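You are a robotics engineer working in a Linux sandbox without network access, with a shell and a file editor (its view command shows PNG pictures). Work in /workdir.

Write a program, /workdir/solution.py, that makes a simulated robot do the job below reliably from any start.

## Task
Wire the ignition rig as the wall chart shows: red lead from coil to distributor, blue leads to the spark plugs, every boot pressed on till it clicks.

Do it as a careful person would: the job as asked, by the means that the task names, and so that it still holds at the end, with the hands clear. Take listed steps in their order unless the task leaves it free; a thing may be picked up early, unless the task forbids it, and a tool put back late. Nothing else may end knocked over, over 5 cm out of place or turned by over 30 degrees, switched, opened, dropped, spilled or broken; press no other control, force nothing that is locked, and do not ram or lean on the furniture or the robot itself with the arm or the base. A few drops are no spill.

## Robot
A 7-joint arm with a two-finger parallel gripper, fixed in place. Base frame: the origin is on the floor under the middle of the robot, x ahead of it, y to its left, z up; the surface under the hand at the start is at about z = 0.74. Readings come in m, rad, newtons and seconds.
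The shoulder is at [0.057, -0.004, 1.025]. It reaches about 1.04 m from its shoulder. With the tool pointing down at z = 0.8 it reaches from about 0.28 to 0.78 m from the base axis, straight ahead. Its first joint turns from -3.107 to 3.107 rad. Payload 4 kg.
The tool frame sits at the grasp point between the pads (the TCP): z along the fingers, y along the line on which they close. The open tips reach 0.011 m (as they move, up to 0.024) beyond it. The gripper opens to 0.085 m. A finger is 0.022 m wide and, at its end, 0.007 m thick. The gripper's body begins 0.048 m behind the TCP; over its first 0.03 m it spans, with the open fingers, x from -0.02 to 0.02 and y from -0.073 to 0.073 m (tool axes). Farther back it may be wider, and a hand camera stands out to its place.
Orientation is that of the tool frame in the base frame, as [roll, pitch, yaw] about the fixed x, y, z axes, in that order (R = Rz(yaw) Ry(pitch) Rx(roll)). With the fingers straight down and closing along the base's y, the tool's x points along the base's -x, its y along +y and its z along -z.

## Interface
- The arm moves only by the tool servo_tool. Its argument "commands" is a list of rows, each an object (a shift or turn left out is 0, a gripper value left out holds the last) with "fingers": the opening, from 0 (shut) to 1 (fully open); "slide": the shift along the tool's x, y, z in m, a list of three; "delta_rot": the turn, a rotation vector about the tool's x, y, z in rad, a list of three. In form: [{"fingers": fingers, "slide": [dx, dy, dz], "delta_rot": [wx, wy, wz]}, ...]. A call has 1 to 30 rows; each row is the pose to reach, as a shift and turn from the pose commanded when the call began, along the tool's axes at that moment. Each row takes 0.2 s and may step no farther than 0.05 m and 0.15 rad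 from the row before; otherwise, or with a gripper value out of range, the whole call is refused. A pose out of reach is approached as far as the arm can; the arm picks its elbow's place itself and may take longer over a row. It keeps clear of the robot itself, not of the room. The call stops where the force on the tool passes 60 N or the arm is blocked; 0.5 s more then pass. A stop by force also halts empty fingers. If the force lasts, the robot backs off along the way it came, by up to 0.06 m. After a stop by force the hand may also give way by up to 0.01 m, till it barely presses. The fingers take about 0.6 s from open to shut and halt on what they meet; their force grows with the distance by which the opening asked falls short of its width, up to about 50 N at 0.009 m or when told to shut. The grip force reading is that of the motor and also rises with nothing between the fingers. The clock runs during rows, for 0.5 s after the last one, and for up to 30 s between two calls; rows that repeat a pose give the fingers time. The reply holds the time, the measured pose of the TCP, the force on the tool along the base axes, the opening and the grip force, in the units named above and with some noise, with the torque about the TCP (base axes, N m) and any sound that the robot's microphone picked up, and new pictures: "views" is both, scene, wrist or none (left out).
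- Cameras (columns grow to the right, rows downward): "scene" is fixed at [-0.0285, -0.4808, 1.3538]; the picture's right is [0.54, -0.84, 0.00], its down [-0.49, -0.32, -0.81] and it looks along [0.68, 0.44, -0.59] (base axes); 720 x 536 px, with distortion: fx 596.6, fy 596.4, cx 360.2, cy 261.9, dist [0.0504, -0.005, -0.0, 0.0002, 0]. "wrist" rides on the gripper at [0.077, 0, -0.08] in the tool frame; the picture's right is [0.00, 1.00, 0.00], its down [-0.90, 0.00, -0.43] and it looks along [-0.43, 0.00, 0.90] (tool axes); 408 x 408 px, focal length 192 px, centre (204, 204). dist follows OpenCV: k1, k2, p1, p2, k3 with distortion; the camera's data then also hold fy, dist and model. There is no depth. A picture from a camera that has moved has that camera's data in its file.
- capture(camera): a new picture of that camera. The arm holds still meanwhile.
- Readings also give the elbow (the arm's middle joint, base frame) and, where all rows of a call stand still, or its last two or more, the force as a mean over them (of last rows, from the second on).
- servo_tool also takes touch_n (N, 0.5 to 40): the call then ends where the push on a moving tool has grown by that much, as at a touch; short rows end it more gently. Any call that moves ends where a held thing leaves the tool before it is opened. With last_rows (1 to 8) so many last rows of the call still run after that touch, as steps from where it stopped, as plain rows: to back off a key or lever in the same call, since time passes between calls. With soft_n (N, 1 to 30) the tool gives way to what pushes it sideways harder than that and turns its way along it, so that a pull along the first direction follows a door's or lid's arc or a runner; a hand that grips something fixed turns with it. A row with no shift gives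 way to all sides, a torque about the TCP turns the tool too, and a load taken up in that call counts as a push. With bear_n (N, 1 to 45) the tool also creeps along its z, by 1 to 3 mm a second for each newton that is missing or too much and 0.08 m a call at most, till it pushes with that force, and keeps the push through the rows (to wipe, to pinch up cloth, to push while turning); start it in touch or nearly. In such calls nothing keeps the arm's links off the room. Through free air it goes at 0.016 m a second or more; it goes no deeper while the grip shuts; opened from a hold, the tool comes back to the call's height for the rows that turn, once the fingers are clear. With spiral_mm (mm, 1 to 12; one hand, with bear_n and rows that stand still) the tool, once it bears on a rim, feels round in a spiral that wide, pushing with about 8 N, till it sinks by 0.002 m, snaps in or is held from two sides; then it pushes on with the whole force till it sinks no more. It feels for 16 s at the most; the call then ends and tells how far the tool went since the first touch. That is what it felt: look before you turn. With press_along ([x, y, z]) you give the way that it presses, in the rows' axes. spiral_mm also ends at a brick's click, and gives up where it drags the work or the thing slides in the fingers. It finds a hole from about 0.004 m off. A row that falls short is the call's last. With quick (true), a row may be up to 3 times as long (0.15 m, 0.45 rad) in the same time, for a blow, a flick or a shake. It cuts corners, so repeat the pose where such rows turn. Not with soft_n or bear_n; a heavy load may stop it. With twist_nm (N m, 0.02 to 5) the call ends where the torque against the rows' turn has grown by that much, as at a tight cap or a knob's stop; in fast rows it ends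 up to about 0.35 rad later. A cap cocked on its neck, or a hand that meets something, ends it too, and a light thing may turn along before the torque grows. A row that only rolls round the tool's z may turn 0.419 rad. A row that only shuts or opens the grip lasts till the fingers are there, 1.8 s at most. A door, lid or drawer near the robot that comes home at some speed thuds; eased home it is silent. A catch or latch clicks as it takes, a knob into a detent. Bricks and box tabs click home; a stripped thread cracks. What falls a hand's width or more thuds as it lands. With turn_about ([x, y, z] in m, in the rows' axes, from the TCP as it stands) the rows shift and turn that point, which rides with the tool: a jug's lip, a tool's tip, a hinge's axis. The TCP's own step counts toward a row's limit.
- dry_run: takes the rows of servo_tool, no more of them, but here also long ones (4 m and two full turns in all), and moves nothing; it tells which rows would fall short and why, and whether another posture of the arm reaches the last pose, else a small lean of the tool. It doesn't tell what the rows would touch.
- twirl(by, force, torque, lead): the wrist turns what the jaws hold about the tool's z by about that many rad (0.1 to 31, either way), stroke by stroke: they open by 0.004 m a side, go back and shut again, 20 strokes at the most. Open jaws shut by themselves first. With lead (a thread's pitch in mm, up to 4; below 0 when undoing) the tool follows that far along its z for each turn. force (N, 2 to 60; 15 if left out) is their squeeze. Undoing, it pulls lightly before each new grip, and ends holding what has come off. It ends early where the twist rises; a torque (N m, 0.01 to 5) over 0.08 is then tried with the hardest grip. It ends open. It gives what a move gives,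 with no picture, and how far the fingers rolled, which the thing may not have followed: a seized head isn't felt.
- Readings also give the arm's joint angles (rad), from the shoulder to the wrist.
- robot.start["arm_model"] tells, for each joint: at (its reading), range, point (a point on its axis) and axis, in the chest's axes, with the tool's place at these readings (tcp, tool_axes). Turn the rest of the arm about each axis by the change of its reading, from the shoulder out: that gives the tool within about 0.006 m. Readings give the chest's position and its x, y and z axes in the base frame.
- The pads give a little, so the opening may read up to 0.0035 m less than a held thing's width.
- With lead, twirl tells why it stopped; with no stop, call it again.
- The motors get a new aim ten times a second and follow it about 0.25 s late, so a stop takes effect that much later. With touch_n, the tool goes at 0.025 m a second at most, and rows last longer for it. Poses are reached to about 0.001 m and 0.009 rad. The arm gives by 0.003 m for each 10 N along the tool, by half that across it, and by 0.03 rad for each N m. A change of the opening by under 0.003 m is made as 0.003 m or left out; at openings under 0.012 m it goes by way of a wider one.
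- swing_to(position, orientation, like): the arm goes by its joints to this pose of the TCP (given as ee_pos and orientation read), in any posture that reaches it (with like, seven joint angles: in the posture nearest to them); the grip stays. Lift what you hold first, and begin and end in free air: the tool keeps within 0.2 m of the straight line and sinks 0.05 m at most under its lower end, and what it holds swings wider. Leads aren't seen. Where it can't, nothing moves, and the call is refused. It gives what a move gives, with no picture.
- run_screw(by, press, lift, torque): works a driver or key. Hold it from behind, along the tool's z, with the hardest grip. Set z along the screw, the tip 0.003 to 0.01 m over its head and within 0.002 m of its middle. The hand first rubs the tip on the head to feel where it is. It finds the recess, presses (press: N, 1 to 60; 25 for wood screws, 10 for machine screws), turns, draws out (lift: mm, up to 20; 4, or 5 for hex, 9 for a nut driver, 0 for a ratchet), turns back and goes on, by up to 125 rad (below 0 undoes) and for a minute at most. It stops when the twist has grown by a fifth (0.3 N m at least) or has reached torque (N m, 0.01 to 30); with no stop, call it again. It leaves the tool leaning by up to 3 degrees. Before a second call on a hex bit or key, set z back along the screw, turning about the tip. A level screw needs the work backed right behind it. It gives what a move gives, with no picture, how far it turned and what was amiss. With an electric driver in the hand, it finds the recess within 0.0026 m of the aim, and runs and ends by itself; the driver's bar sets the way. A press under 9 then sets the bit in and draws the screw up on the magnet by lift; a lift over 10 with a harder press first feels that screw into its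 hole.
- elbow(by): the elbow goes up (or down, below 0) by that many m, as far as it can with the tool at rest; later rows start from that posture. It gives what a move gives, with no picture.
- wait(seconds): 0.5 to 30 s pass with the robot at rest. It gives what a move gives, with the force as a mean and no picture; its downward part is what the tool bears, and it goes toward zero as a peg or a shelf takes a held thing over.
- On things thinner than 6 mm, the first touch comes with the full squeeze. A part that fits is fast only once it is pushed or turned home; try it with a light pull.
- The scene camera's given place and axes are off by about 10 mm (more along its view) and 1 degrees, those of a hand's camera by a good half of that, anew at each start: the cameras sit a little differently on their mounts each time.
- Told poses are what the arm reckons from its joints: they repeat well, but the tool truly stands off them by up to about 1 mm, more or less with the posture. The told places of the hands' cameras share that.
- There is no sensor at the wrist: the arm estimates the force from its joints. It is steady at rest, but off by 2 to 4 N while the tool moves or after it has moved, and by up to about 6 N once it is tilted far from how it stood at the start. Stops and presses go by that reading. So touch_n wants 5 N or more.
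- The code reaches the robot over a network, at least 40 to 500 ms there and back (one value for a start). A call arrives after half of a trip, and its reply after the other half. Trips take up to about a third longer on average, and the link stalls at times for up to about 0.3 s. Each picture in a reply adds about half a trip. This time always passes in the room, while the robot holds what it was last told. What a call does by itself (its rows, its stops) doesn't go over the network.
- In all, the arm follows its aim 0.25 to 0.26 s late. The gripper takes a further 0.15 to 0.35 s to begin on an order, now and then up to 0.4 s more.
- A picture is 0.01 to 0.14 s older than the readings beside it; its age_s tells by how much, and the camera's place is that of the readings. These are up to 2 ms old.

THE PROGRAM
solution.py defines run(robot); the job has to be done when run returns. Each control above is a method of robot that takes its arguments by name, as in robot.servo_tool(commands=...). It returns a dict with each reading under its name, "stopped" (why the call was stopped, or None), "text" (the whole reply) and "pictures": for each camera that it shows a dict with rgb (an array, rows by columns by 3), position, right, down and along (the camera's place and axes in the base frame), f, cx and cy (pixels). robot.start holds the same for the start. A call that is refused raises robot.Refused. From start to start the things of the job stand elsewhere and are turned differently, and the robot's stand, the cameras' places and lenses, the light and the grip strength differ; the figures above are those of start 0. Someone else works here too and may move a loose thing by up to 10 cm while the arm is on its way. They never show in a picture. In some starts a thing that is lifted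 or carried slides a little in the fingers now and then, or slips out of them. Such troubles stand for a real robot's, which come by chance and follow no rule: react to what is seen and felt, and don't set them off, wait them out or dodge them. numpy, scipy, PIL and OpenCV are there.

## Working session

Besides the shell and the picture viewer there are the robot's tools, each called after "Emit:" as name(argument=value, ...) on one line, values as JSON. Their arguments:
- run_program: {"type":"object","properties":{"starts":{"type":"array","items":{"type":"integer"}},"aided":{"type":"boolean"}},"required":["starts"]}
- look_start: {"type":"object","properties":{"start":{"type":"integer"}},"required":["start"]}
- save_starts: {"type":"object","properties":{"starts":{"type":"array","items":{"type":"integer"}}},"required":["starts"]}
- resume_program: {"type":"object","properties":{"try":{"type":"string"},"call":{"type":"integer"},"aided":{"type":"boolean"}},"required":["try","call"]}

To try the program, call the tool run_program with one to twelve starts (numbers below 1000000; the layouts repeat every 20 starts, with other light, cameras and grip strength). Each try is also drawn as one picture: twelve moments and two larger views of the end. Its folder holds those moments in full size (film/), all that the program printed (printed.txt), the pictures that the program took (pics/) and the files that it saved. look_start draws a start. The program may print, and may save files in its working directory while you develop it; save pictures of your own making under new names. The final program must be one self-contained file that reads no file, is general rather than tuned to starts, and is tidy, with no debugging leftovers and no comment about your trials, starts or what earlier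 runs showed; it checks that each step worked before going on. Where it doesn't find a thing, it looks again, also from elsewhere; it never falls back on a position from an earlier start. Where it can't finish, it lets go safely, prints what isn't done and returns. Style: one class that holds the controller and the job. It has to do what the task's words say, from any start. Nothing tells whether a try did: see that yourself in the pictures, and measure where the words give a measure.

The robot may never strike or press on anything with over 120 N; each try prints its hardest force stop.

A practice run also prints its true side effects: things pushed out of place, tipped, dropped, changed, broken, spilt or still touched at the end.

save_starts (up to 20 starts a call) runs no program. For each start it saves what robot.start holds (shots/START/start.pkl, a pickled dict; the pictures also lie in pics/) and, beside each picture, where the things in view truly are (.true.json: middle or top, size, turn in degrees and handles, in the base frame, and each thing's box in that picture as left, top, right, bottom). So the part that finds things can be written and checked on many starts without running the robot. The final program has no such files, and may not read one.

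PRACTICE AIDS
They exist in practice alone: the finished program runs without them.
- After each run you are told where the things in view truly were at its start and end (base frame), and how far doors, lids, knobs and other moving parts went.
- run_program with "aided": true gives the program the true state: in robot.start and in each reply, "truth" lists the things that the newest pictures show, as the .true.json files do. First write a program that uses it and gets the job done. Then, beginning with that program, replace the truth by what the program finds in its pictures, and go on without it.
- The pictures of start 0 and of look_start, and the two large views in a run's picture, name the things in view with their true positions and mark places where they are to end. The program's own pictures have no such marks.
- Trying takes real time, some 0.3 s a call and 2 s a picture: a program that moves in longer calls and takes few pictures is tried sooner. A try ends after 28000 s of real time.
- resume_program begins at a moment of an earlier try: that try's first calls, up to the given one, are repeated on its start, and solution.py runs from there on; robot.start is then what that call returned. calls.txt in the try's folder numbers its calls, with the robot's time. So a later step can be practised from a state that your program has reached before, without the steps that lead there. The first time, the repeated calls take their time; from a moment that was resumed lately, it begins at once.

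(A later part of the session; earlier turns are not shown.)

```bash
cd /workdir && ls -la . src dev runs && wc -l src/*.py && cat src/a_head.py
```

```text
.:
total 68
drwxr-xr-x  8 agent agent  4096 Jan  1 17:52 .
drwxr-xr-x 22 root  root   4096 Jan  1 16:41 ..
drwxr-xr-x  2 agent agent  4096 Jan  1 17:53 dev
drwxr-xr-x  2 agent agent  4096 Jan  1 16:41 pics
drwxr-xr-x  8 agent agent  4096 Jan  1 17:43 runs
drwxr-xr-x 22 agent agent  4096 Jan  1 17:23 shots
-rw-r--r--  1 agent agent 33713 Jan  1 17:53 solution.py
drwxr-xr-x  2 agent agent  4096 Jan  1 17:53 src
drwxr-xr-x  3 agent agent  4096 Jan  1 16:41 start0

dev:
total 88
drwxr-xr-x 2 agent agent 4096 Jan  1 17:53 .
drwxr-xr-x 8 agent agent 4096 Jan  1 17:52 ..
-rw-r--r-- 1 agent agent 1394 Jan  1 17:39 ba.pkl
-rw-r--r-- 1 agent agent 3612 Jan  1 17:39 ba.py
-rw-r--r-- 1 agent agent 2993 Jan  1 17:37 base.py
-rw-r--r-- 1 agent agent 1248 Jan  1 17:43 base2.py
-rw-r--r-- 1 agent agent  820 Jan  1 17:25 cam.py
-rw-r--r-- 1 agent agent  768 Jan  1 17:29 coarse.npy
-rw-r--r-- 1 agent agent 1852 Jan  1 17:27 coarse.py
-rw-r--r-- 1 agent agent  890 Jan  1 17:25 e1.py
-rw-r--r-- 1 agent agent  663 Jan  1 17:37 e2.py
-rw-r--r-- 1 agent agent  367 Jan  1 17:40 e3.py
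-rw-r--r-- 1 agent agent 1537 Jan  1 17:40 e3lib.py
-rw-r--r-- 1 agent agent 1765 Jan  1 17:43 e4.py
-rw-r--r-- 1 agent agent 1536 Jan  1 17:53 fake.py
-rw-r--r-- 1 agent agent 1507 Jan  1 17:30 kin.py
-rw-r--r-- 1 agent agent 5206 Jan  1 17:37 lib.py
-rw-r--r-- 1 agent agent  904 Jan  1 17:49 m2.py
-rw-r--r-- 1 agent agent 1654 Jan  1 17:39 meas.py
-rw-r--r-- 1 agent agent  555 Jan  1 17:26 mont.py
-rw-r--r-- 1 agent agent  804 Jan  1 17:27 zoom.py

runs:
total 32
drwxr-xr-x 8 agent agent 4096 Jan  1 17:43 .
drwxr-xr-x 8 agent agent 4096 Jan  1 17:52 ..
drwxr-xr-x 4 agent agent 4096 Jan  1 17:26 002_start0
drwxr-xr-x 4 agent agent 4096 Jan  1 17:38 003_start0
drwxr-xr-x 4 agent agent 4096 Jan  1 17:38 003_start1
drwxr-xr-x 4 agent agent 4096 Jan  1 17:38 003_start7
drwxr-xr-x 4 agent agent 4096 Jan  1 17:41 004_start1
drwxr-xr-x 4 agent agent 4096 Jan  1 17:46 005_start1

src:
total 52
drwxr-xr-x 2 agent agent  4096 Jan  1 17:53 .
drwxr-xr-x 8 agent agent  4096 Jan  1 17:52 ..
-rw-r--r-- 1 agent agent  7178 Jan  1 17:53 a_head.py
-rw-r--r-- 1 agent agent 12442 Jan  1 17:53 b_motion.py
-rw-r--r-- 1 agent agent 11939 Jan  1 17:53 c_calib.py
-rw-r--r-- 1 agent agent  1825 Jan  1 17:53 debug.py
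-rw-r--r-- 1 agent agent   329 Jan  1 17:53 z_survey.py
  170 src/a_head.py
  211 src/b_motion.py
  197 src/c_calib.py
   32 src/debug.py
   13 src/z_survey.py
  623 total
"""Wire the ignition rig as the wall chart shows.

Work is done in the rig's frame: x runs along the board from the coil to plug 4, y points to the wall,
z is the height over the floor. A boot is given by its mouth and by its axis, which points out of the mouth.
"""
from types import SimpleNamespace as Record

import cv2
import numpy as np
from scipy.optimize import least_squares, linear_sum_assignment
from scipy.spatial import cKDTree
from scipy.spatial.transform import Rotation

UP = np.array([0.0, 0.0, 1.0])

# The bench and the rig that is bolted to it.
BENCH_TOP = 0.74
CAP_X, COIL_X, TOWER = -0.067, -0.202, 0.0226
POSTS = {                                                   # the tops of the posts, numbered as on the chart
    "coil": (COIL_X, 0.0, 0.8495), "centre tower": (CAP_X, 0.0, 0.8495),
    "tower 1": (CAP_X - TOWER, -TOWER, 0.8413), "tower 2": (CAP_X + TOWER, -TOWER, 0.8413),
    "tower 3": (CAP_X - TOWER, TOWER, 0.8413), "tower 4": (CAP_X + TOWER, TOWER, 0.8413),
    "plug 1": (0.048, 0.0, 0.8225), "plug 2": (0.103, 0.0, 0.8225),
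    "plug 3": (0.158, 0.0, 0.8225), "plug 4": (0.213, 0.0, 0.8225),
}
POSTS = {name: np.array(top) for name, top in POSTS.items()}
BOLTS = np.array([(x, y, 0.7515) for x in (-0.243, 0.243) for y in (-0.052, 0.052)])
MARKS = np.vstack([BOLTS, [top for name, top in POSTS.items() if "plug" not in name]])
BOXES = [(-0.257, 0.257, 0.065, 0.748), (0.019, 0.242, 0.027, 0.782)]        # from x, to x, half depth, top
DRUMS = ([(CAP_X, 0.0, 0.043, 0.823), (COIL_X, 0.0, 0.026, 0.836)]           # x, y, radius, top
         + [(x, y, 0.006, z) for x, y, z in POSTS.values()]
         + [(x, y, 0.0105, z - (0.033 if "plug" in name else 0.014)) for name, (x, y, z) in POSTS.items()])

# The leads, in the order of work. Each goes on the first post named, then on the second.
WIRING = [("red", "coil", "centre tower"), ("blue", "tower 2", "plug 2"), ("blue", "tower 1", "plug 1"),
          ("blue", "tower 3", "plug 3"), ("blue", "tower 4", "plug 4")]
CORD_LENGTH = {"red": 0.287, "blue": 0.431}
CORD_RADIUS, BOOT_RADIUS = 0.0035, 0.0095
SHORT, LONG = 0.028, 0.046

# The hand.
FULL_GAP = 0.085
CAMERA = np.array([0.077, 0.0, -0.08])
CAMERA_AXES = np.array([[0.0, 1.0, 0.0], [-0.9027, 0.0, -0.4303], [-0.4303, 0.0, 0.9027]])
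CLEAR_ROWS = 232                                            # picture rows that the fingers leave free


class Trouble(Exception):
    """A step that did not work out."""


def unit(v):
    v = np.asarray(v, float)
    return v / np.maximum(np.linalg.norm(v, axis=-1, keepdims=True), 1e-12)


def dot(a, b):
    return (a * b).sum(-1)


def wrap(angle):
    return (angle + np.pi) % (2 * np.pi) - np.pi


def heading(angle):
    return np.stack([np.cos(angle), np.sin(angle), np.zeros_like(angle)], -1)


def turn(vector):
    """Rotation matrices of rotation vectors."""
    vector = np.asarray(vector, float)
    return Rotation.from_rotvec(vector.reshape(-1, 3)).as_matrix().reshape(vector.shape + (3,))


def turn_vector(matrix):
    return Rotation.from_matrix(matrix.reshape(-1, 3, 3)).as_rotvec().reshape(matrix.shape[:-1])


def transposed(matrix):
    return np.swapaxes(matrix, -1, -2)


def apply(matrix, vector):
    return (matrix @ np.asarray(vector)[..., None])[..., 0]


def frame(z, x):
    """Axes with this z, and with their x as near to the given one as can be."""
    z, x = np.broadcast_arrays(unit(z), x)
    x = unit(x - z * dot(x, z)[..., None])
    return np.stack([x, np.cross(z, x), z], -1)


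def shortest_turn(a, b):
    """The rotation vector that takes direction a to direction b."""
    axis = np.cross(a, b)
    return unit(axis) * np.arctan2(np.linalg.norm(axis, axis=-1), dot(a, b))[..., None]


def to_state(position, axes):
    """A tool pose as six numbers that interpolate well: place, lean from straight down, twist."""
    lean = shortest_turn(-UP, axes[..., 2])
    side = apply(turn(-lean), axes[..., 0])
    return np.concatenate([position, lean[..., :2], np.arctan2(side[..., 1:2], side[..., :1])], -1)


def from_state(state):
    lean = np.concatenate([state[..., 3:5], np.zeros_like(state[..., :1])], -1)
    return state[..., :3], turn(lean) @ frame(-UP, heading(state[..., 5]))


def grid(*axes):
    return np.stack(np.meshgrid(*axes, indexing="ij"), -1).reshape(-1, len(axes))


def resample(points, spacing):
    run = np.r_[0, np.cumsum(np.linalg.norm(np.diff(points, axis=0), axis=1))]
    at = np.linspace(0, run[-1], max(2, int(round(run[-1] / spacing)) + 1))
    return np.stack([np.interp(at, run, column) for column in points.T], -1)


def sample(image, pixels):
    """Values of an image at pixel positions of any shape."""
    flat = np.asarray(pixels, np.float32).reshape(-1, 2)
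    count = len(flat)
    flat = np.concatenate([flat, np.zeros((1024 - count % 1024, 2), np.float32)]).reshape(-1, 1024, 2)
    values = cv2.remap(image, flat, None, cv2.INTER_LINEAR, borderMode=cv2.BORDER_CONSTANT)
    return values.reshape(-1, *image.shape[2:])[:count].reshape(pixels.shape[:-1] + image.shape[2:])


def project(view, points):
    """Pixels and depths of points in a view."""
    local = (points - view.position) @ view.axes.T
    depth = local[..., 2]
    pixels = local[..., :2] / np.maximum(depth, 1e-3)[..., None] * view.f + view.centre
    return np.where(depth[..., None] > 0.01, np.clip(pixels, -999, 9999), -999), depth


def hand_spheres(gap):
    """The hand as spheres in the tool's frame: x, y, z, radius. The pads come first."""
    tip, inner = finger_reach(gap), gap / 2
    finger = [(x, inner + 0.0035, tip - back, 0.0035) for x in (-0.008, 0.0, 0.008) for back in (0.003, 0.011, 0.02)]
    finger += [(x, inner + 0.0065, tip - 0.032, 0.0065) for x in (-0.006, 0.006)]
    finger += [(x, inner + 0.012, tip - 0.049, 0.011) for x in (-0.008, 0.008)]
    finger += [(0.0, 0.6 * inner + 0.028, -0.048, 0.016), (0.0, 0.3 * inner + 0.044, -0.072, 0.016)]
    both = [(x, side * y, z, radius) for x, y, z, radius in finger for side in (-1, 1)]
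    body = [(0, 0, -0.068, 0.024), (0, -0.025, -0.088, 0.028), (0, 0.025, -0.088, 0.028), (0, 0, -0.118, 0.042),
            (-0.045, 0, -0.118, 0.025), (0.083, 0, -0.093, 0.024), (0.055, 0, -0.11, 0.014),
            (0.055, -0.025, -0.158, 0.026), (0.055, 0.025, -0.158, 0.026)]
    return np.array(both + body + [(0, 0, -back, 0.048) for back in (0.16, 0.21, 0.26, 0.31)])


def finger_reach(gap):
    """How far the fingertips stand beyond the tool's centre point."""
    return np.interp(gap, (0.0, 0.02, 0.04, 0.06, 0.085), (0.0243, 0.0236, 0.0216, 0.018, 0.011))


class IgnitionWirer:
    def __init__(self, robot):
        self.robot = robot
        self.random = np.random.default_rng(0)
        self.mount = np.zeros(6)                            # the hand camera's shift and turn on its mount
        self.front, self.wall = -0.12, 0.30                 # cautious limits until the bench has been measured
        self.views = []
        self.cords, self.boots = [], []
        self.seated = {}                                    # post name -> boot length
        self.reply = robot.start
        self.gap = self.reply["finger_gap"]
        self.set_frame(np.zeros(4))
```

```bash
cd /workdir && cat src/b_motion.py
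```

```text
    # ------------------------------------------------------------------ the arm

    def set_frame(self, place):
        """Work from now on in the frame of a rig at this x, y, height offset and yaw."""
        self.place = np.array(place, float)
        self.origin, self.rig_axes = self.place[:3], turn(self.place[3] * UP)
        start, model = self.robot.start, self.robot.start["arm_model"]
        chest = np.array(start["chest axes"]) @ self.rig_axes
        offset = (start["chest position"] - self.origin) @ self.rig_axes
        self.joint_zero, self.joint_range = np.array(model["at"]), np.array(model["range"])
        self.joint_points = np.array(model["point"]) @ chest + offset
        self.joint_axes = unit(np.array(model["axis"]) @ chest)
        tool_axes = np.array(model["tool_axes"]) @ chest
        self.tool_zero = (np.array(model["tcp"]) @ chest + offset, frame(tool_axes[2], tool_axes[0]))
        self.shoulder = self.joint_points[1]
        self.read(self.reply)
        self.aim = (self.position, self.axes)

    def read(self, reply):
        self.reply = reply
        self.position = (np.array(reply["ee_pos"]) - self.origin) @ self.rig_axes
        self.axes = self.rig_axes.T @ Rotation.from_euler("xyz", reply["orientation"]).as_matrix()
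        self.force = np.array(reply.get("mean force", reply["contact_force"])) @ self.rig_axes
        self.joints = np.array(reply["joint angles"])

    def forward(self, joints):
        """The tool's poses, the joints' points and the joints' axes for many sets of joint angles."""
        axes, shift = np.eye(3)[None], np.zeros((len(joints), 3))
        points, directions = [], []
        for point, axis, angle in zip(self.joint_points, self.joint_axes, (joints - self.joint_zero).T):
            points.append(axes @ point + shift)
            axes = axes @ turn(angle[:, None] * axis)
            directions.append(axes @ axis)
            shift = points[-1] - axes @ point
        return axes @ self.tool_zero[0] + shift, axes @ self.tool_zero[1], np.stack(points, 1), np.stack(directions, 1)

    def track(self, joints, position, axes, rounds=3):
        """Step the joints to the poses by the least motion, as the arm does. Gives joints, miss and elbow."""
        low, high = self.joint_range[:, 0] + 0.04, self.joint_range[:, 1] - 0.04
        low[3] = max(low[3], 0.25)
        for _ in range(rounds):
            at, turned, points, directions = self.forward(joints)
            miss = np.c_[position - at, 0.3 * turn_vector(axes @ transposed(turned))]
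            jacobian = transposed(np.concatenate([np.cross(directions, at[:, None] - points), 0.3 * directions], -1))
            for _ in range(2):
                gram = jacobian @ transposed(jacobian) + 2e-4 * np.eye(6)
                step = (transposed(jacobian) @ np.linalg.solve(gram, miss[..., None]))[..., 0]
                jacobian = jacobian * ~(((joints + step < low) & (step < 0)) | ((joints + step > high) & (step > 0)))[:, None]
            step *= np.minimum(1, 0.35 / np.maximum(abs(step).max(1, keepdims=True), 1e-9))
            joints = np.clip(joints + step, low, high)
        return joints, np.linalg.norm(miss, axis=1), points[:, 3]

    def posture(self, position, axes):
        """With the elbow up: how far past comfort these poses stretch or fold the arm, and the wrist's roll."""
        upper = np.linalg.norm(self.joint_points[3] - self.shoulder)
        fore = np.linalg.norm(self.joint_points[5] - self.joint_points[3])
        along = axes[..., 2]
        wrist = position - np.linalg.norm(self.tool_zero[0] - self.joint_points[5]) * along
        span = np.linalg.norm(wrist - self.shoulder, axis=-1)
        line = frame(wrist - self.shoulder, UP)
        out = np.clip((span ** 2 + upper ** 2 - fore ** 2) / (2 * span), -upper, upper)
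        elbow = self.shoulder + out[..., None] * line[..., 2] + np.sqrt(upper ** 2 - out ** 2)[..., None] * line[..., 0]
        forearm = unit(wrist - elbow)
        bend = shortest_turn(forearm, along)
        top = apply(turn(bend), np.cross(line[..., 1], forearm))
        roll = np.arctan2(dot(axes[..., 1], top), dot(axes[..., 0], top))
        flat = np.linalg.norm((position - self.shoulder)[..., :2], axis=-1)
        strain = np.max([(span - (upper + fore - 0.025)) * 10, (0.29 - span) * 10, (0.24 - flat) * 10,
                         np.linalg.norm(bend, axis=-1) - 1.88, abs(roll) - 2.75], axis=0)
        return strain, roll

    def servo(self, rows, **options):
        try:
            self.read(self.robot.servo_tool(commands=rows, **options))
        except self.robot.Refused as refusal:
            raise Trouble(f"a move was refused: {refusal}")
        return self.reply

    def follow(self, states, speed=0.04, gap=None, rest=0, **options):
        """Take the tool through these states, easing in and out. Tells whether it got to the last."""
        way = np.vstack([to_state(*self.aim), np.reshape(states, (-1, 6))])
        if len(way) == 2:
            way[0, 5] = way[1, 5] + wrap(way[0, 5] - way[1, 5])
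        else:
            way[0, 5] += 2 * np.pi * np.round((way[1, 5] - way[0, 5]) / (2 * np.pi))
        steps = np.diff(way, axis=0)
        rows_needed = np.maximum(np.linalg.norm(steps[:, :3], axis=1) / speed,
                                 (np.linalg.norm(steps[:, 3:5], axis=1) + abs(steps[:, 5])) / min(0.135, 4.5 * speed))
        run = np.r_[0, np.cumsum(rows_needed + 1e-9)]
        weights = np.ones(int(np.ceil(run[-1])) + (run[-1] > 1.5))
        weights[[0, -1]] = 0.5 if len(weights) > 2 else 1.0
        at = np.r_[np.cumsum(weights) / weights.sum() * run[-1], [run[-1]] * rest]
        positions, axes = from_state(np.stack([np.interp(at, run, column) for column in way.T], -1))
        if gap is not None:
            self.gap = gap
        for chunk in np.array_split(np.arange(len(at)), (len(at) + 21) // 22):
            rows = [{"slide": ((positions[i] - self.aim[0]) @ self.aim[1]).tolist(),
                     "delta_rot": turn_vector(self.aim[1].T @ axes[i]).tolist()} for i in chunk]
            if gap is not None:
                rows[0]["fingers"] = gap / FULL_GAP
            self.servo(rows, **options)
            self.aim = (positions[chunk[-1]], axes[chunk[-1]])
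            if self.reply["stopped"] or "out of reach" in self.reply["text"]:
                self.aim = (self.position, self.axes)
                return False
        return True

    def shift(self, offset, **options):
        return self.follow(to_state(self.aim[0] + offset, self.aim[1]), **options)

    def set_gap(self, gap):
        self.gap = gap
        return self.servo([{"fingers": gap / FULL_GAP}])["finger_gap"]

    # ------------------------------------------------------------------ keeping clear

    def furniture_distance(self, points):
        x, y, z = points[..., 0], points[..., 1], points[..., 2]
        distance = np.minimum(z - BENCH_TOP, self.wall - y - 0.015 * np.clip((z - 0.78) / 0.03, 0, 1))
        near = (z < 0.93) & (abs(y) < 0.15) & (abs(x) < 0.34)
        x, y, z = x[near], y[near], z[near]
        outside = [(np.maximum(np.maximum(left - x, x - right), abs(y) - half), top) for left, right, half, top in BOXES]
        outside += [(np.hypot(x - cx, y - cy) - radius, top) for cx, cy, radius, top in DRUMS]
        gaps = [np.where((side > 0) & (z > top), np.hypot(side, z - top), np.maximum(side, z - top))
                for side, top in outside]
        distance[near] = np.minimum(distance[near], np.min(gaps, axis=0))
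        return distance

    @staticmethod
    def cloud(parts):
        """A function that gives the distance of points from the nearest of these lines of points."""
        tree = cKDTree(np.vstack([np.full((1, 3), 9.0)] + list(parts)))
        return lambda points: np.minimum(tree.query(points, distance_upper_bound=0.12)[0], 0.12)

    @staticmethod
    def boot_core(boot):
        return boot.mouth - np.linspace(0.005, boot.length - 0.009, 5)[:, None] * boot.axis

    def obstacles(self, without=None):
        """Distance functions for the seated boots, the loose boots and the cords, but for one lead."""
        own = [] if without is None else without.boots
        boots = [boot for boot in self.boots if not any(boot is other for other in own)]
        return (self.cloud(self.boot_core(self.seated_boot(post)) for post in self.seated),
                self.cloud(self.boot_core(boot) for boot in boots if boot.post is None),
                self.cloud(resample(cord.points, 0.005) for cord in self.cords if cord is not without))

    def clearances(self, position, axes, spheres, obstacles):
        """For each pose and sphere: the gap to what is fixed, and the gap to what gives way."""
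        centres = position[..., None, :] + spheres[:, :3] @ transposed(axes)
        seated, loose, cords = obstacles
        hard = np.minimum(self.furniture_distance(centres), seated(centres) - BOOT_RADIUS)
        soft = np.minimum(loose(centres) - BOOT_RADIUS, cords(centres) - CORD_RADIUS)
        return hard - spheres[:, 3], soft - spheres[:, 3]

    def plan_route(self, goal, spheres, obstacles, lift_cost=1.0):
        """The best of many ways from the present pose to the goal over two points. None if there is none."""
        start = to_state(*self.aim)
        count = 90
        ways = start + np.linspace(0, 1, 4)[:, None] * 0 + np.zeros((count, 4, 6))
        ways[:, 3] = goal
        ways[:, 3, 5] = start[5] + wrap(goal[5] - start[5])
        ways[1::3, 3, 5] -= 2 * np.pi * np.sign(ways[0, 3, 5] - start[5])
        boldness = np.repeat(np.linspace(0, 1, count // 3), 3)[:, None]
        shares = np.sort(self.random.uniform(-0.3, 1.3, (count, 2, 1)), axis=1).clip(0, 1)
        ways[:, 1:3] = start + shares * (ways[:, 3:] - start)
        ways[:, 1:3, 2] += boldness * self.random.uniform(0.0, 0.3, (count, 1))
        ways[:, 1:3, :2] += boldness[..., None] * self.random.normal(0, 0.06, (count, 2, 2))
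        outward = unit((ways[:, 1:3, :3] - self.shoulder) * [1, 1, 0])
        ways[:, 1:3, 3:5] += (boldness * self.random.uniform(-0.2, 0.7, (count, 2)))[..., None] * outward[..., 1::-1] * [1, -1]

        legs = np.diff(ways, axis=1)
        lengths = np.linalg.norm(legs[..., :3], axis=-1) + 0.2 * np.linalg.norm(legs[..., 3:], axis=-1) + 1e-6
        run = np.c_[np.zeros(count), np.cumsum(lengths, axis=1)]
        steps = np.linspace(0, 1, int(np.clip(np.median(run[:, -1]) / 0.022, 12, 60)))
        states = np.array([[np.interp(steps * r[-1], r, column) for column in way.T] for r, way in zip(run, ways)])
        position, axes = from_state(transposed(states))

        hard, soft = self.clearances(position, axes, spheres, obstacles)
        allowed = np.minimum(np.minimum(hard[:, :1], hard[:, -1:]) - 0.002, 0.006)
        blocked = (hard < allowed).any((1, 2))
        stride = run[:, -1] / len(steps)
        cost = run[:, -1] + lift_cost * (ways[..., 2].max(1) - max(start[2], goal[2]))
        cost += stride * (300 * np.clip(0.03 - hard.min(-1), 0, None) + 400 * np.clip(0.02 - soft.min(-1), 0, None)).sum(1)
        joints = np.tile(self.joints, (count, 1))
        for step in range(1, len(steps)):
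            joints, miss, elbow = self.track(joints, position[:, step], axes[:, step])
            forearm = (elbow + position[:, step] - 0.31 * axes[:, step, :, 2]) / 2
            blocked |= (miss > 0.012) | (np.minimum(self.furniture_distance(elbow), self.furniture_distance(forearm)) < 0.08)
        blocked |= self.track(joints, position[:, -1], axes[:, -1])[1] > 0.002
        cost += 1.5 * np.clip(abs(joints[:, [4, 6]]) - [1.8, 2.6], 0, None).sum(1)
        return None if blocked.all() else ways[np.where(blocked, np.inf, cost).argmin()]

    def raise_elbow(self):
        if abs(self.joints[2]) > 0.7:
            try:
                self.read(self.robot.elbow(by=0.3))
            except self.robot.Refused:
                pass

    def travel(self, position, axes, gap=None, rest=0):
        """Take the empty hand to this pose."""
        goal = to_state(position, axes)
        spheres = hand_spheres(self.gap if gap is None else gap)
        for attempt in range(3):
            way = self.plan_route(goal, spheres, self.obstacles())
            if way is not None and self.follow(way, speed=0.048, gap=gap, rest=rest):
                return
            if attempt == 0:
                self.raise_elbow()
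        raise Trouble("no way to a pose")
```

```bash
cd /workdir && cat src/c_calib.py src/z_survey.py src/debug.py; cat dev/fake.py; nproc; free -g
```

```text
    # ------------------------------------------------------------------ finding the rig

    def make_view(self, picture):
        """A picture with its camera's pose in the working frame, the mount's error taken out."""
        told = frame(picture["along"], np.array(picture["right"])).T
        position = picture["position"] + self.mount[:3] @ told
        return Record(picture=picture, position=(position - self.origin) @ self.rig_axes,
                      axes=turn(self.mount[3:]).T @ told @ self.rig_axes,
                      f=picture["f"], centre=np.array([picture["cx"], picture["cy"]]))

    def take_view(self):
        self.views.append(self.make_view(self.robot.capture(camera="wrist")["pictures"]["wrist"]))

    @staticmethod
    def spot_rig(pictures):
        """The rough place of the green board with its red cap in the base frame, and how well it matches."""
        cell = 0.005
        xs = ys = np.arange(-1.0, 1.0, cell)
        maps = np.zeros((2, len(xs) * len(ys)), np.float32)
        for picture in pictures:
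            red, green, blue = cv2.split(cv2.GaussianBlur(picture["rgb"].astype(np.float32), (0, 0), 0.7) + 3)
            masks = ((green > 1.17 * red) & (green > 1.08 * blue) & (green > 25),
                     (red > 1.65 * green) & (red > 1.8 * blue) & (red > 40))
            camera = np.array([picture["right"], picture["down"], picture["along"]])
            for found, mask, height in zip(maps, masks, (BOXES[0][3], DRUMS[0][3])):
                local = (grid(xs, ys, [height]) - picture["position"]) @ camera.T
                flat = local[:, :2] / np.maximum(local[:, 2:], 0.05)
                flat *= 1 + picture.get("dist", [0])[0] * dot(flat, flat)[:, None].clip(0, 1)
                pixels = (flat * picture["f"] + [picture["cx"], picture["cy"]]).clip(-99, 9999)
                np.maximum(found, sample(mask.astype(np.float32), pixels) * (local[:, 2] > 0.05), out=found)
        board, cap = maps.reshape(2, len(xs), len(ys))
        offsets = grid(*[np.arange(-62, 63) * cell] * 2).reshape(125, 125, 2)
        best = (-np.inf, None)
        for yaw in np.radians(np.arange(0, 360, 3)):
            x, y = np.moveaxis(offsets @ turn(yaw * UP)[:2, :2], -1, 0)
            plate = 2.0 * ((abs(x) < 0.257) & (abs(y) < 0.065)) - ((abs(x) < 0.29) & (abs(y) < 0.1))
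            match = cv2.filter2D(board, -1, plate) + cv2.filter2D(cap, -1, 2.0 * (np.hypot(x - CAP_X, y) < 0.043))
            i, j = np.unravel_index(match.argmax(), match.shape)
            if match[i, j] > best[0]:
                best = (match[i, j], np.array([xs[i], ys[j], 0.0, yaw]))
        return best[1], best[0] * cell ** 2 / (0.514 * 0.13)

    @staticmethod
    def find_mark(view, point, is_bolt, gate):
        """The pixel of a bolt's head or a post's brass tip near this point, or None."""
        cell = 0.0005
        half = int((gate + 0.008) / cell)
        steps = np.arange(-half, half + 1) * cell
        patch = sample(view.picture["rgb"], project(view, grid(steps, steps, [0]) + point)[0])
        red, green, blue = patch.reshape(len(steps), len(steps), 3).transpose(2, 0, 1).astype(np.float32) + 5
        image = ((red + blue) / 2 - green) / (red + green + blue) if is_bolt else np.log(green)
        inner, outer = (0.0052, 0.008) if is_bolt else (0.003, 0.0052)
        rim = int(outer / cell)
        radius = np.hypot(*np.meshgrid(*[np.arange(-rim, rim + 1) * cell] * 2))
        disc = np.clip((inner - radius) / 0.0015 + 0.5, 0, 1).astype(np.float32)
        match = cv2.matchTemplate(image, disc, cv2.TM_CCOEFF_NORMED, mask=(radius <= outer).astype(np.float32))
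        match = np.nan_to_num(match, nan=0, posinf=0, neginf=0)
        i, j = np.unravel_index(match.argmax(), match.shape)
        if match[i, j] < 0.75 or min(i, j) == 0 or max(i, j) == len(match) - 1:
            return None
        fine = [(c - a) / (2 * (2 * b - a - c) + 1e-9) for a, b, c in (match[i - 1:i + 2, j], match[i, j - 1:j + 2])]
        return project(view, point + np.array([i + fine[0] + rim - half, j + fine[1] + rim - half, 0]) * cell)[0]

    def fit_rig(self):
        """Fit the rig's place and the camera's mount to the bolts and brass tips. Tells whether they fit."""
        pictures = [view.picture for view in self.views]

        def adopt(values):
            self.mount, self.origin, self.rig_axes = values[:6], values[6:9], turn(values[9] * UP)
            self.views = [self.make_view(picture) for picture in pictures]

        def errors(values):
            adopt(values)
            misses = [project(self.views[k], MARKS[i])[0] - pixel for k, i, pixel in seen]
            return np.r_[np.ravel(misses), values[:3] * 30, values[3:6] * 15, values[8] * 60]

        values, misses, seen = np.r_[self.mount, self.place], np.zeros(0), []
        for gate in (0.016, 0.012, 0.008, 0.005, 0.003):
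            adopt(values)
            seen = []
            for k, view in enumerate(self.views):
                for i, point in enumerate(MARKS):
                    column, row = project(view, point)[0]
                    if 8 < column < 400 and 8 < row < CLEAR_ROWS and unit(point - view.position)[2] < -0.68:
                        pixel = self.find_mark(view, point, i < len(BOLTS), gate)
                        if pixel is not None:
                            seen.append((k, i, pixel))
            fit = least_squares(errors, values, loss="cauchy", f_scale=max(0.4, 100 * gate), x_scale=0.01)
            values, misses = fit.x, np.linalg.norm(fit.fun[:2 * len(seen)].reshape(-1, 2), axis=1)
        adopt(values)
        self.set_frame(values[6:])
        good = [i for (_, i, _), miss in zip(seen, misses) if miss < 0.6]
        self.note("fit", len(good), len(seen), np.median(misses), values, np.bincount(good))
        return len(good) >= max(24, 0.7 * len(seen)) and len(set(good)) >= 8 and MARKS[good, 0].max() > 0.2

    def measure_bench(self):
        """Find the bench's front edge and the wall, where the wood ends."""
        ys = np.arange(-0.3, 0.5, 0.002)
        points = grid(np.arange(-0.4, 0.5, 0.01), ys, [BENCH_TOP])
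        warmth = np.full((len(self.views), len(points)), np.nan)
        for row, view in zip(warmth, self.views):
            pixels = project(view, points)[0]
            inside = (pixels > 1).all(1) & (pixels < [406, CLEAR_ROWS]).all(1)
            colour = sample(view.picture["rgb"], pixels[inside]) + 5.0
            row[inside] = np.log(colour[:, 1] / colour[:, 2])
        columns = warmth.reshape(-1, len(ys))
        drop = columns[:, :-4] - columns[:, 4:]
        known = np.isfinite(drop).sum(0) >= 15
        profile = np.zeros(drop.shape[1])
        profile[known] = np.nanmedian(drop[:, known], axis=0)
        profile, ys = np.convolve(profile, np.ones(3) / 3, "same"), ys[2:-2]
        if (profile * (ys > 0.2)).max() > 0.08:
            self.wall = ys[(profile * (ys > 0.2)).argmax()]
        if (profile * (ys < -0.08)).min() < -0.08:
            self.front = ys[(profile * (ys < -0.08)).argmin()]
        self.note("bench", self.front, self.wall, profile.min(), profile.max())

    def locate_rig(self):
        pictures = list(self.robot.start["pictures"].values())
        place, match = max((self.spot_rig([picture]) for picture in pictures[:1]), key=lambda found: found[1])
        self.set_frame(place)
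        self.raise_elbow()
        self.look(MARKS, 1, ranges=(0.33, 0.42), steep=True, roll=self.posture(self.position, self.axes)[1].clip(-2.2, 2.2))
        self.set_frame(self.spot_rig([view.picture for view in self.views])[0])
        self.views = [self.make_view(view.picture) for view in self.views]
        side = np.sign(self.posture(self.position, self.axes)[1])
        for roll in (1.3, 0.2, -0.9, -1.9):
            self.look(MARKS, 1, ranges=(0.2, 0.32), steep=True, roll=side * roll)
        self.fit_rig()

    # ------------------------------------------------------------------ choosing views

    def hidden_by_rig(self, eyes, points):
        """Whether the coil, the cap or the plug block stands between each eye and each point."""
        hidden = np.zeros((len(eyes), len(points)), bool)
        rays = eyes[:, None] - points
        for height in (0.77, 0.795, 0.82):
            share = (height - points[:, 2]) / np.maximum(rays[..., 2], 1e-3)
            x, y = np.moveaxis(points[:, :2] + share[..., None] * rays[..., :2], -1, 0)
            inside = (np.hypot(x - CAP_X, y) < 0.043) | (np.hypot(x - COIL_X, y) < 0.026)
            left, right, half, top = BOXES[1]
            hidden |= (share > 0) & (inside | ((height < top) & (left < x) & (x < right) & (abs(y) < half)))
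        return hidden

    def information(self, eyes, axes, points, steep):
        """What a picture from each camera pose tells of each point's place, as 3 x 3 matrices."""
        rays = points - eyes[:, None]
        local = rays @ transposed(axes)
        flat = local[..., :2] / np.maximum(local[..., 2:], 1e-3)
        seen = (local[..., 2] > 0.05) & (abs(flat[..., 0]) < 0.95) & (-0.95 < flat[..., 1]) & (flat[..., 1] < 0.1)
        seen &= ~self.hidden_by_rig(eyes, points)
        way = unit(rays)
        seen &= way[..., 2] < (-0.75 if steep else -0.3)
        return (np.eye(3) - way[..., None] * way[..., None, :]) * (seen / dot(rays, rays).clip(0.02))[..., None, None]

    def look(self, points, count, ranges, steep=False, roll=None, margin=0.03):
        """Take pictures of these points from the places that add most to the pictures at hand."""
        tries = 4000
        targets = points[self.random.integers(len(points), size=tries)]
        targets += self.random.uniform(0, 1, (tries, 1)) * (points.mean(0) - targets)
        sight = unit(self.random.normal(0, 0.3 if steep else 0.75, (tries, 3)) * [1, 1, 0] - UP)
        eyes = targets - sight * self.random.uniform(*ranges, (tries, 1))
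        along = unit(sight - self.random.uniform(0, 1.5, (tries, 1)) * UP + self.random.normal(0, 0.25, (tries, 3)))
        axes = frame(along, heading(self.random.uniform(-np.pi, np.pi, tries)))
        position = eyes - axes @ CAMERA
        strain, rolls = self.posture(position, axes)
        keep = (strain < -0.05) & (along[:, 2] < -0.45) & (abs(rolls) < 2.5)
        if roll is not None:
            keep &= abs(rolls - roll) < 0.35
        position, axes, eyes, rolls = position[keep], axes[keep], eyes[keep], rolls[keep]
        hard, soft = self.clearances(position, axes, hand_spheres(self.gap), self.obstacles())
        keep = np.flatnonzero((hard.min(1) > max(margin, 0.03)) & (soft.min(1) > margin))[:500]
        position, axes, eyes, rolls = position[keep], axes[keep], eyes[keep], rolls[keep]
        if not len(keep):
            raise Trouble("no place to look from")
        gains = self.information(eyes, CAMERA_AXES @ transposed(axes), points, steep)
        known = np.eye(3) * 0.03 / np.mean(ranges) ** 2 + np.zeros((len(points), 1, 1))
        for view in self.views:
            known = known + self.information(view.position[None], view.axes[None], points, steep)[0]
        stops = np.c_[position, 0.25 * axes[:, :, 2], 0.25 * rolls]
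        here = np.r_[self.position, 0.25 * self.axes[:, 2], 0.25 * self.posture(self.position, self.axes)[1]]
        chosen = []
        for _ in range(count):
            worth = np.log(np.linalg.det(known + gains)).mean(1) - np.log(np.linalg.det(known)).mean()
            detour = np.linalg.norm(stops[:, None] - np.vstack([here, stops[chosen]]), axis=-1).min(1)
            chosen.append(int((worth / (1 + 0.6 * detour)).argmax()))
            known = known + gains[chosen[-1]]
        while chosen:
            nearest = min(chosen, key=lambda i: np.linalg.norm(stops[i] - here))
            chosen.remove(nearest)
            try:
                self.travel(position[nearest], axes[nearest], rest=1)
            except Trouble:
                continue
            self.take_view()
            here = stops[nearest]

    def note(self, *words):
        pass

    def work(self):
        self.locate_rig()
        points = grid(np.arange(-0.5, 0.46, 0.08), np.arange(0.05, 0.33, 0.085), [0.75])
        self.look(points, 6, ranges=(0.22, 0.38))
        self.fit_rig()
        self.measure_bench()


def run(robot):
    IgnitionWirer(robot).work()


# ---- development hooks ----
import pickle as _pk, time as _tm, traceback as _tb
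np.set_printoptions(suppress=True, precision=4, linewidth=220)
_LOG = open('log.txt', 'w'); _SNAP = []; _PICS = []
def _note(self, *w): print('[%d t=%.0f cpu=%.0f]' % (self._n, self.reply['time_s'], _tm.process_time()), *w, file=_LOG, flush=True)
IgnitionWirer.note = _note; IgnitionWirer._n = 0
class _Spy:
    def __init__(s, r): s.r = r; s.start = r.start; s.Refused = r.Refused; s.w = None; s.calls = []
    def __getattr__(s, name):
        def f(**k):
            IgnitionWirer._n += 1
            rep = getattr(s.r, name)(**k)
            for c, p in rep.get('pictures', {}).items(): p['call'] = IgnitionWirer._n; _PICS.append((c, p))
            s.calls.append((name, {a: b for a, b in k.items() if a != 'commands'}, len(k.get('commands', [])), {a: b for a, b in rep.items() if a not in ('pictures', 'text')}))
            odd = {a: b for a, b in rep.items() if a == 'heard' or 'reach' in a or (a == 'stopped' and b)}
            if odd: s.w.note('   !', name, odd, rep.get('contact_force'))
            return rep
        return f
def _snap(self, tag):
    import copy
    _SNAP.append(dict(tag=tag, call=self._n, views=[v.picture.get('call', 0) for v in self.views], place=self.place.copy(), mount=self.mount.copy(), front=self.front, wall=self.wall,
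        seated=dict(self.seated), model=copy.deepcopy((self.cords, self.boots)), gap=self.gap, reply={a: b for a, b in self.reply.items() if a != 'pictures'}))
IgnitionWirer.snap = _snap
def run(robot):
    spy = _Spy(robot); w = spy.w = IgnitionWirer(spy)
    try: w.work()
    except Exception: w.note(_tb.format_exc()); print('CRASH')
    finally:
        w.snap('end')
        _pk.dump(dict(start=robot.start, snaps=_SNAP, pics=_PICS, calls=spy.calls), open('log.pkl', 'wb'))
# kinematic stand-in robot for smoke tests (no physics, pictures repeated)
import sys,pickle,numpy as np,os
from scipy.spatial.transform import Rotation as Rot
sys.path.insert(0,'/workdir/dev'); from kin import Kin
class Fake:
    class Refused(Exception): pass
    def __init__(s,start):
        s.start=start; s.k=Kin(start); s.q=np.array(start['joint angles']); s.t=0; s.p,s.R=s.k.fk(s.q)[:2]; s.gap=0.085
    def rep(s,bad=False):
        p,R=s.k.fk(s.q)[:2]
        return {'stopped':None,'text':'out of reach' if bad else '','time_s':s.t,'ee_pos':list(p),'orientation':list(Rot.from_matrix(R).as_euler('xyz')),'contact_force':[0,0,0],'finger_gap':s.gap,'joint angles':list(s.q),'pictures':{}, **({'out of reach':1} if bad else {})}
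    def servo_tool(s,commands,**k):
        assert len(commands)<=30; p0,R0=s.p,s.R; bad=False
        for c in commands:
            p=p0+R0@c.get('slide',[0,0,0]); R=R0@Rot.from_rotvec(c.get('delta_rot',[0,0,0])).as_matrix()
            assert np.linalg.norm(p-s.p)<=0.05 and Rot.from_matrix(R.T@s.R).magnitude()<=0.15,(np.linalg.norm(p-s.p),Rot.from_matrix(R.T@s.R).magnitude())
            s.q,n=s.k.ik(p,R,s.q); s.p,s.R=p,R; s.t+=0.2; bad|=n>0.005
            if 'fingers' in c: s.gap=max(0.0176,c['fingers']*0.085)
        if bad: s.p,s.R=s.k.fk(s.q)[:2]
        s.t+=0.7; return s.rep(bad)
    def elbow(s,by):
        for _ in range(30): s.q[2]*=0.8; s.q,_=s.k.ik(s.p,s.R,s.q)
        return s.rep()
    def capture(s,camera): return {'pictures':{camera:dict(s.start['pictures'][camera])}}
2
               total        used        free      shared  buff/cache   available
Mem:               3           0           3           0           0           3
Swap:              0           0           0
```

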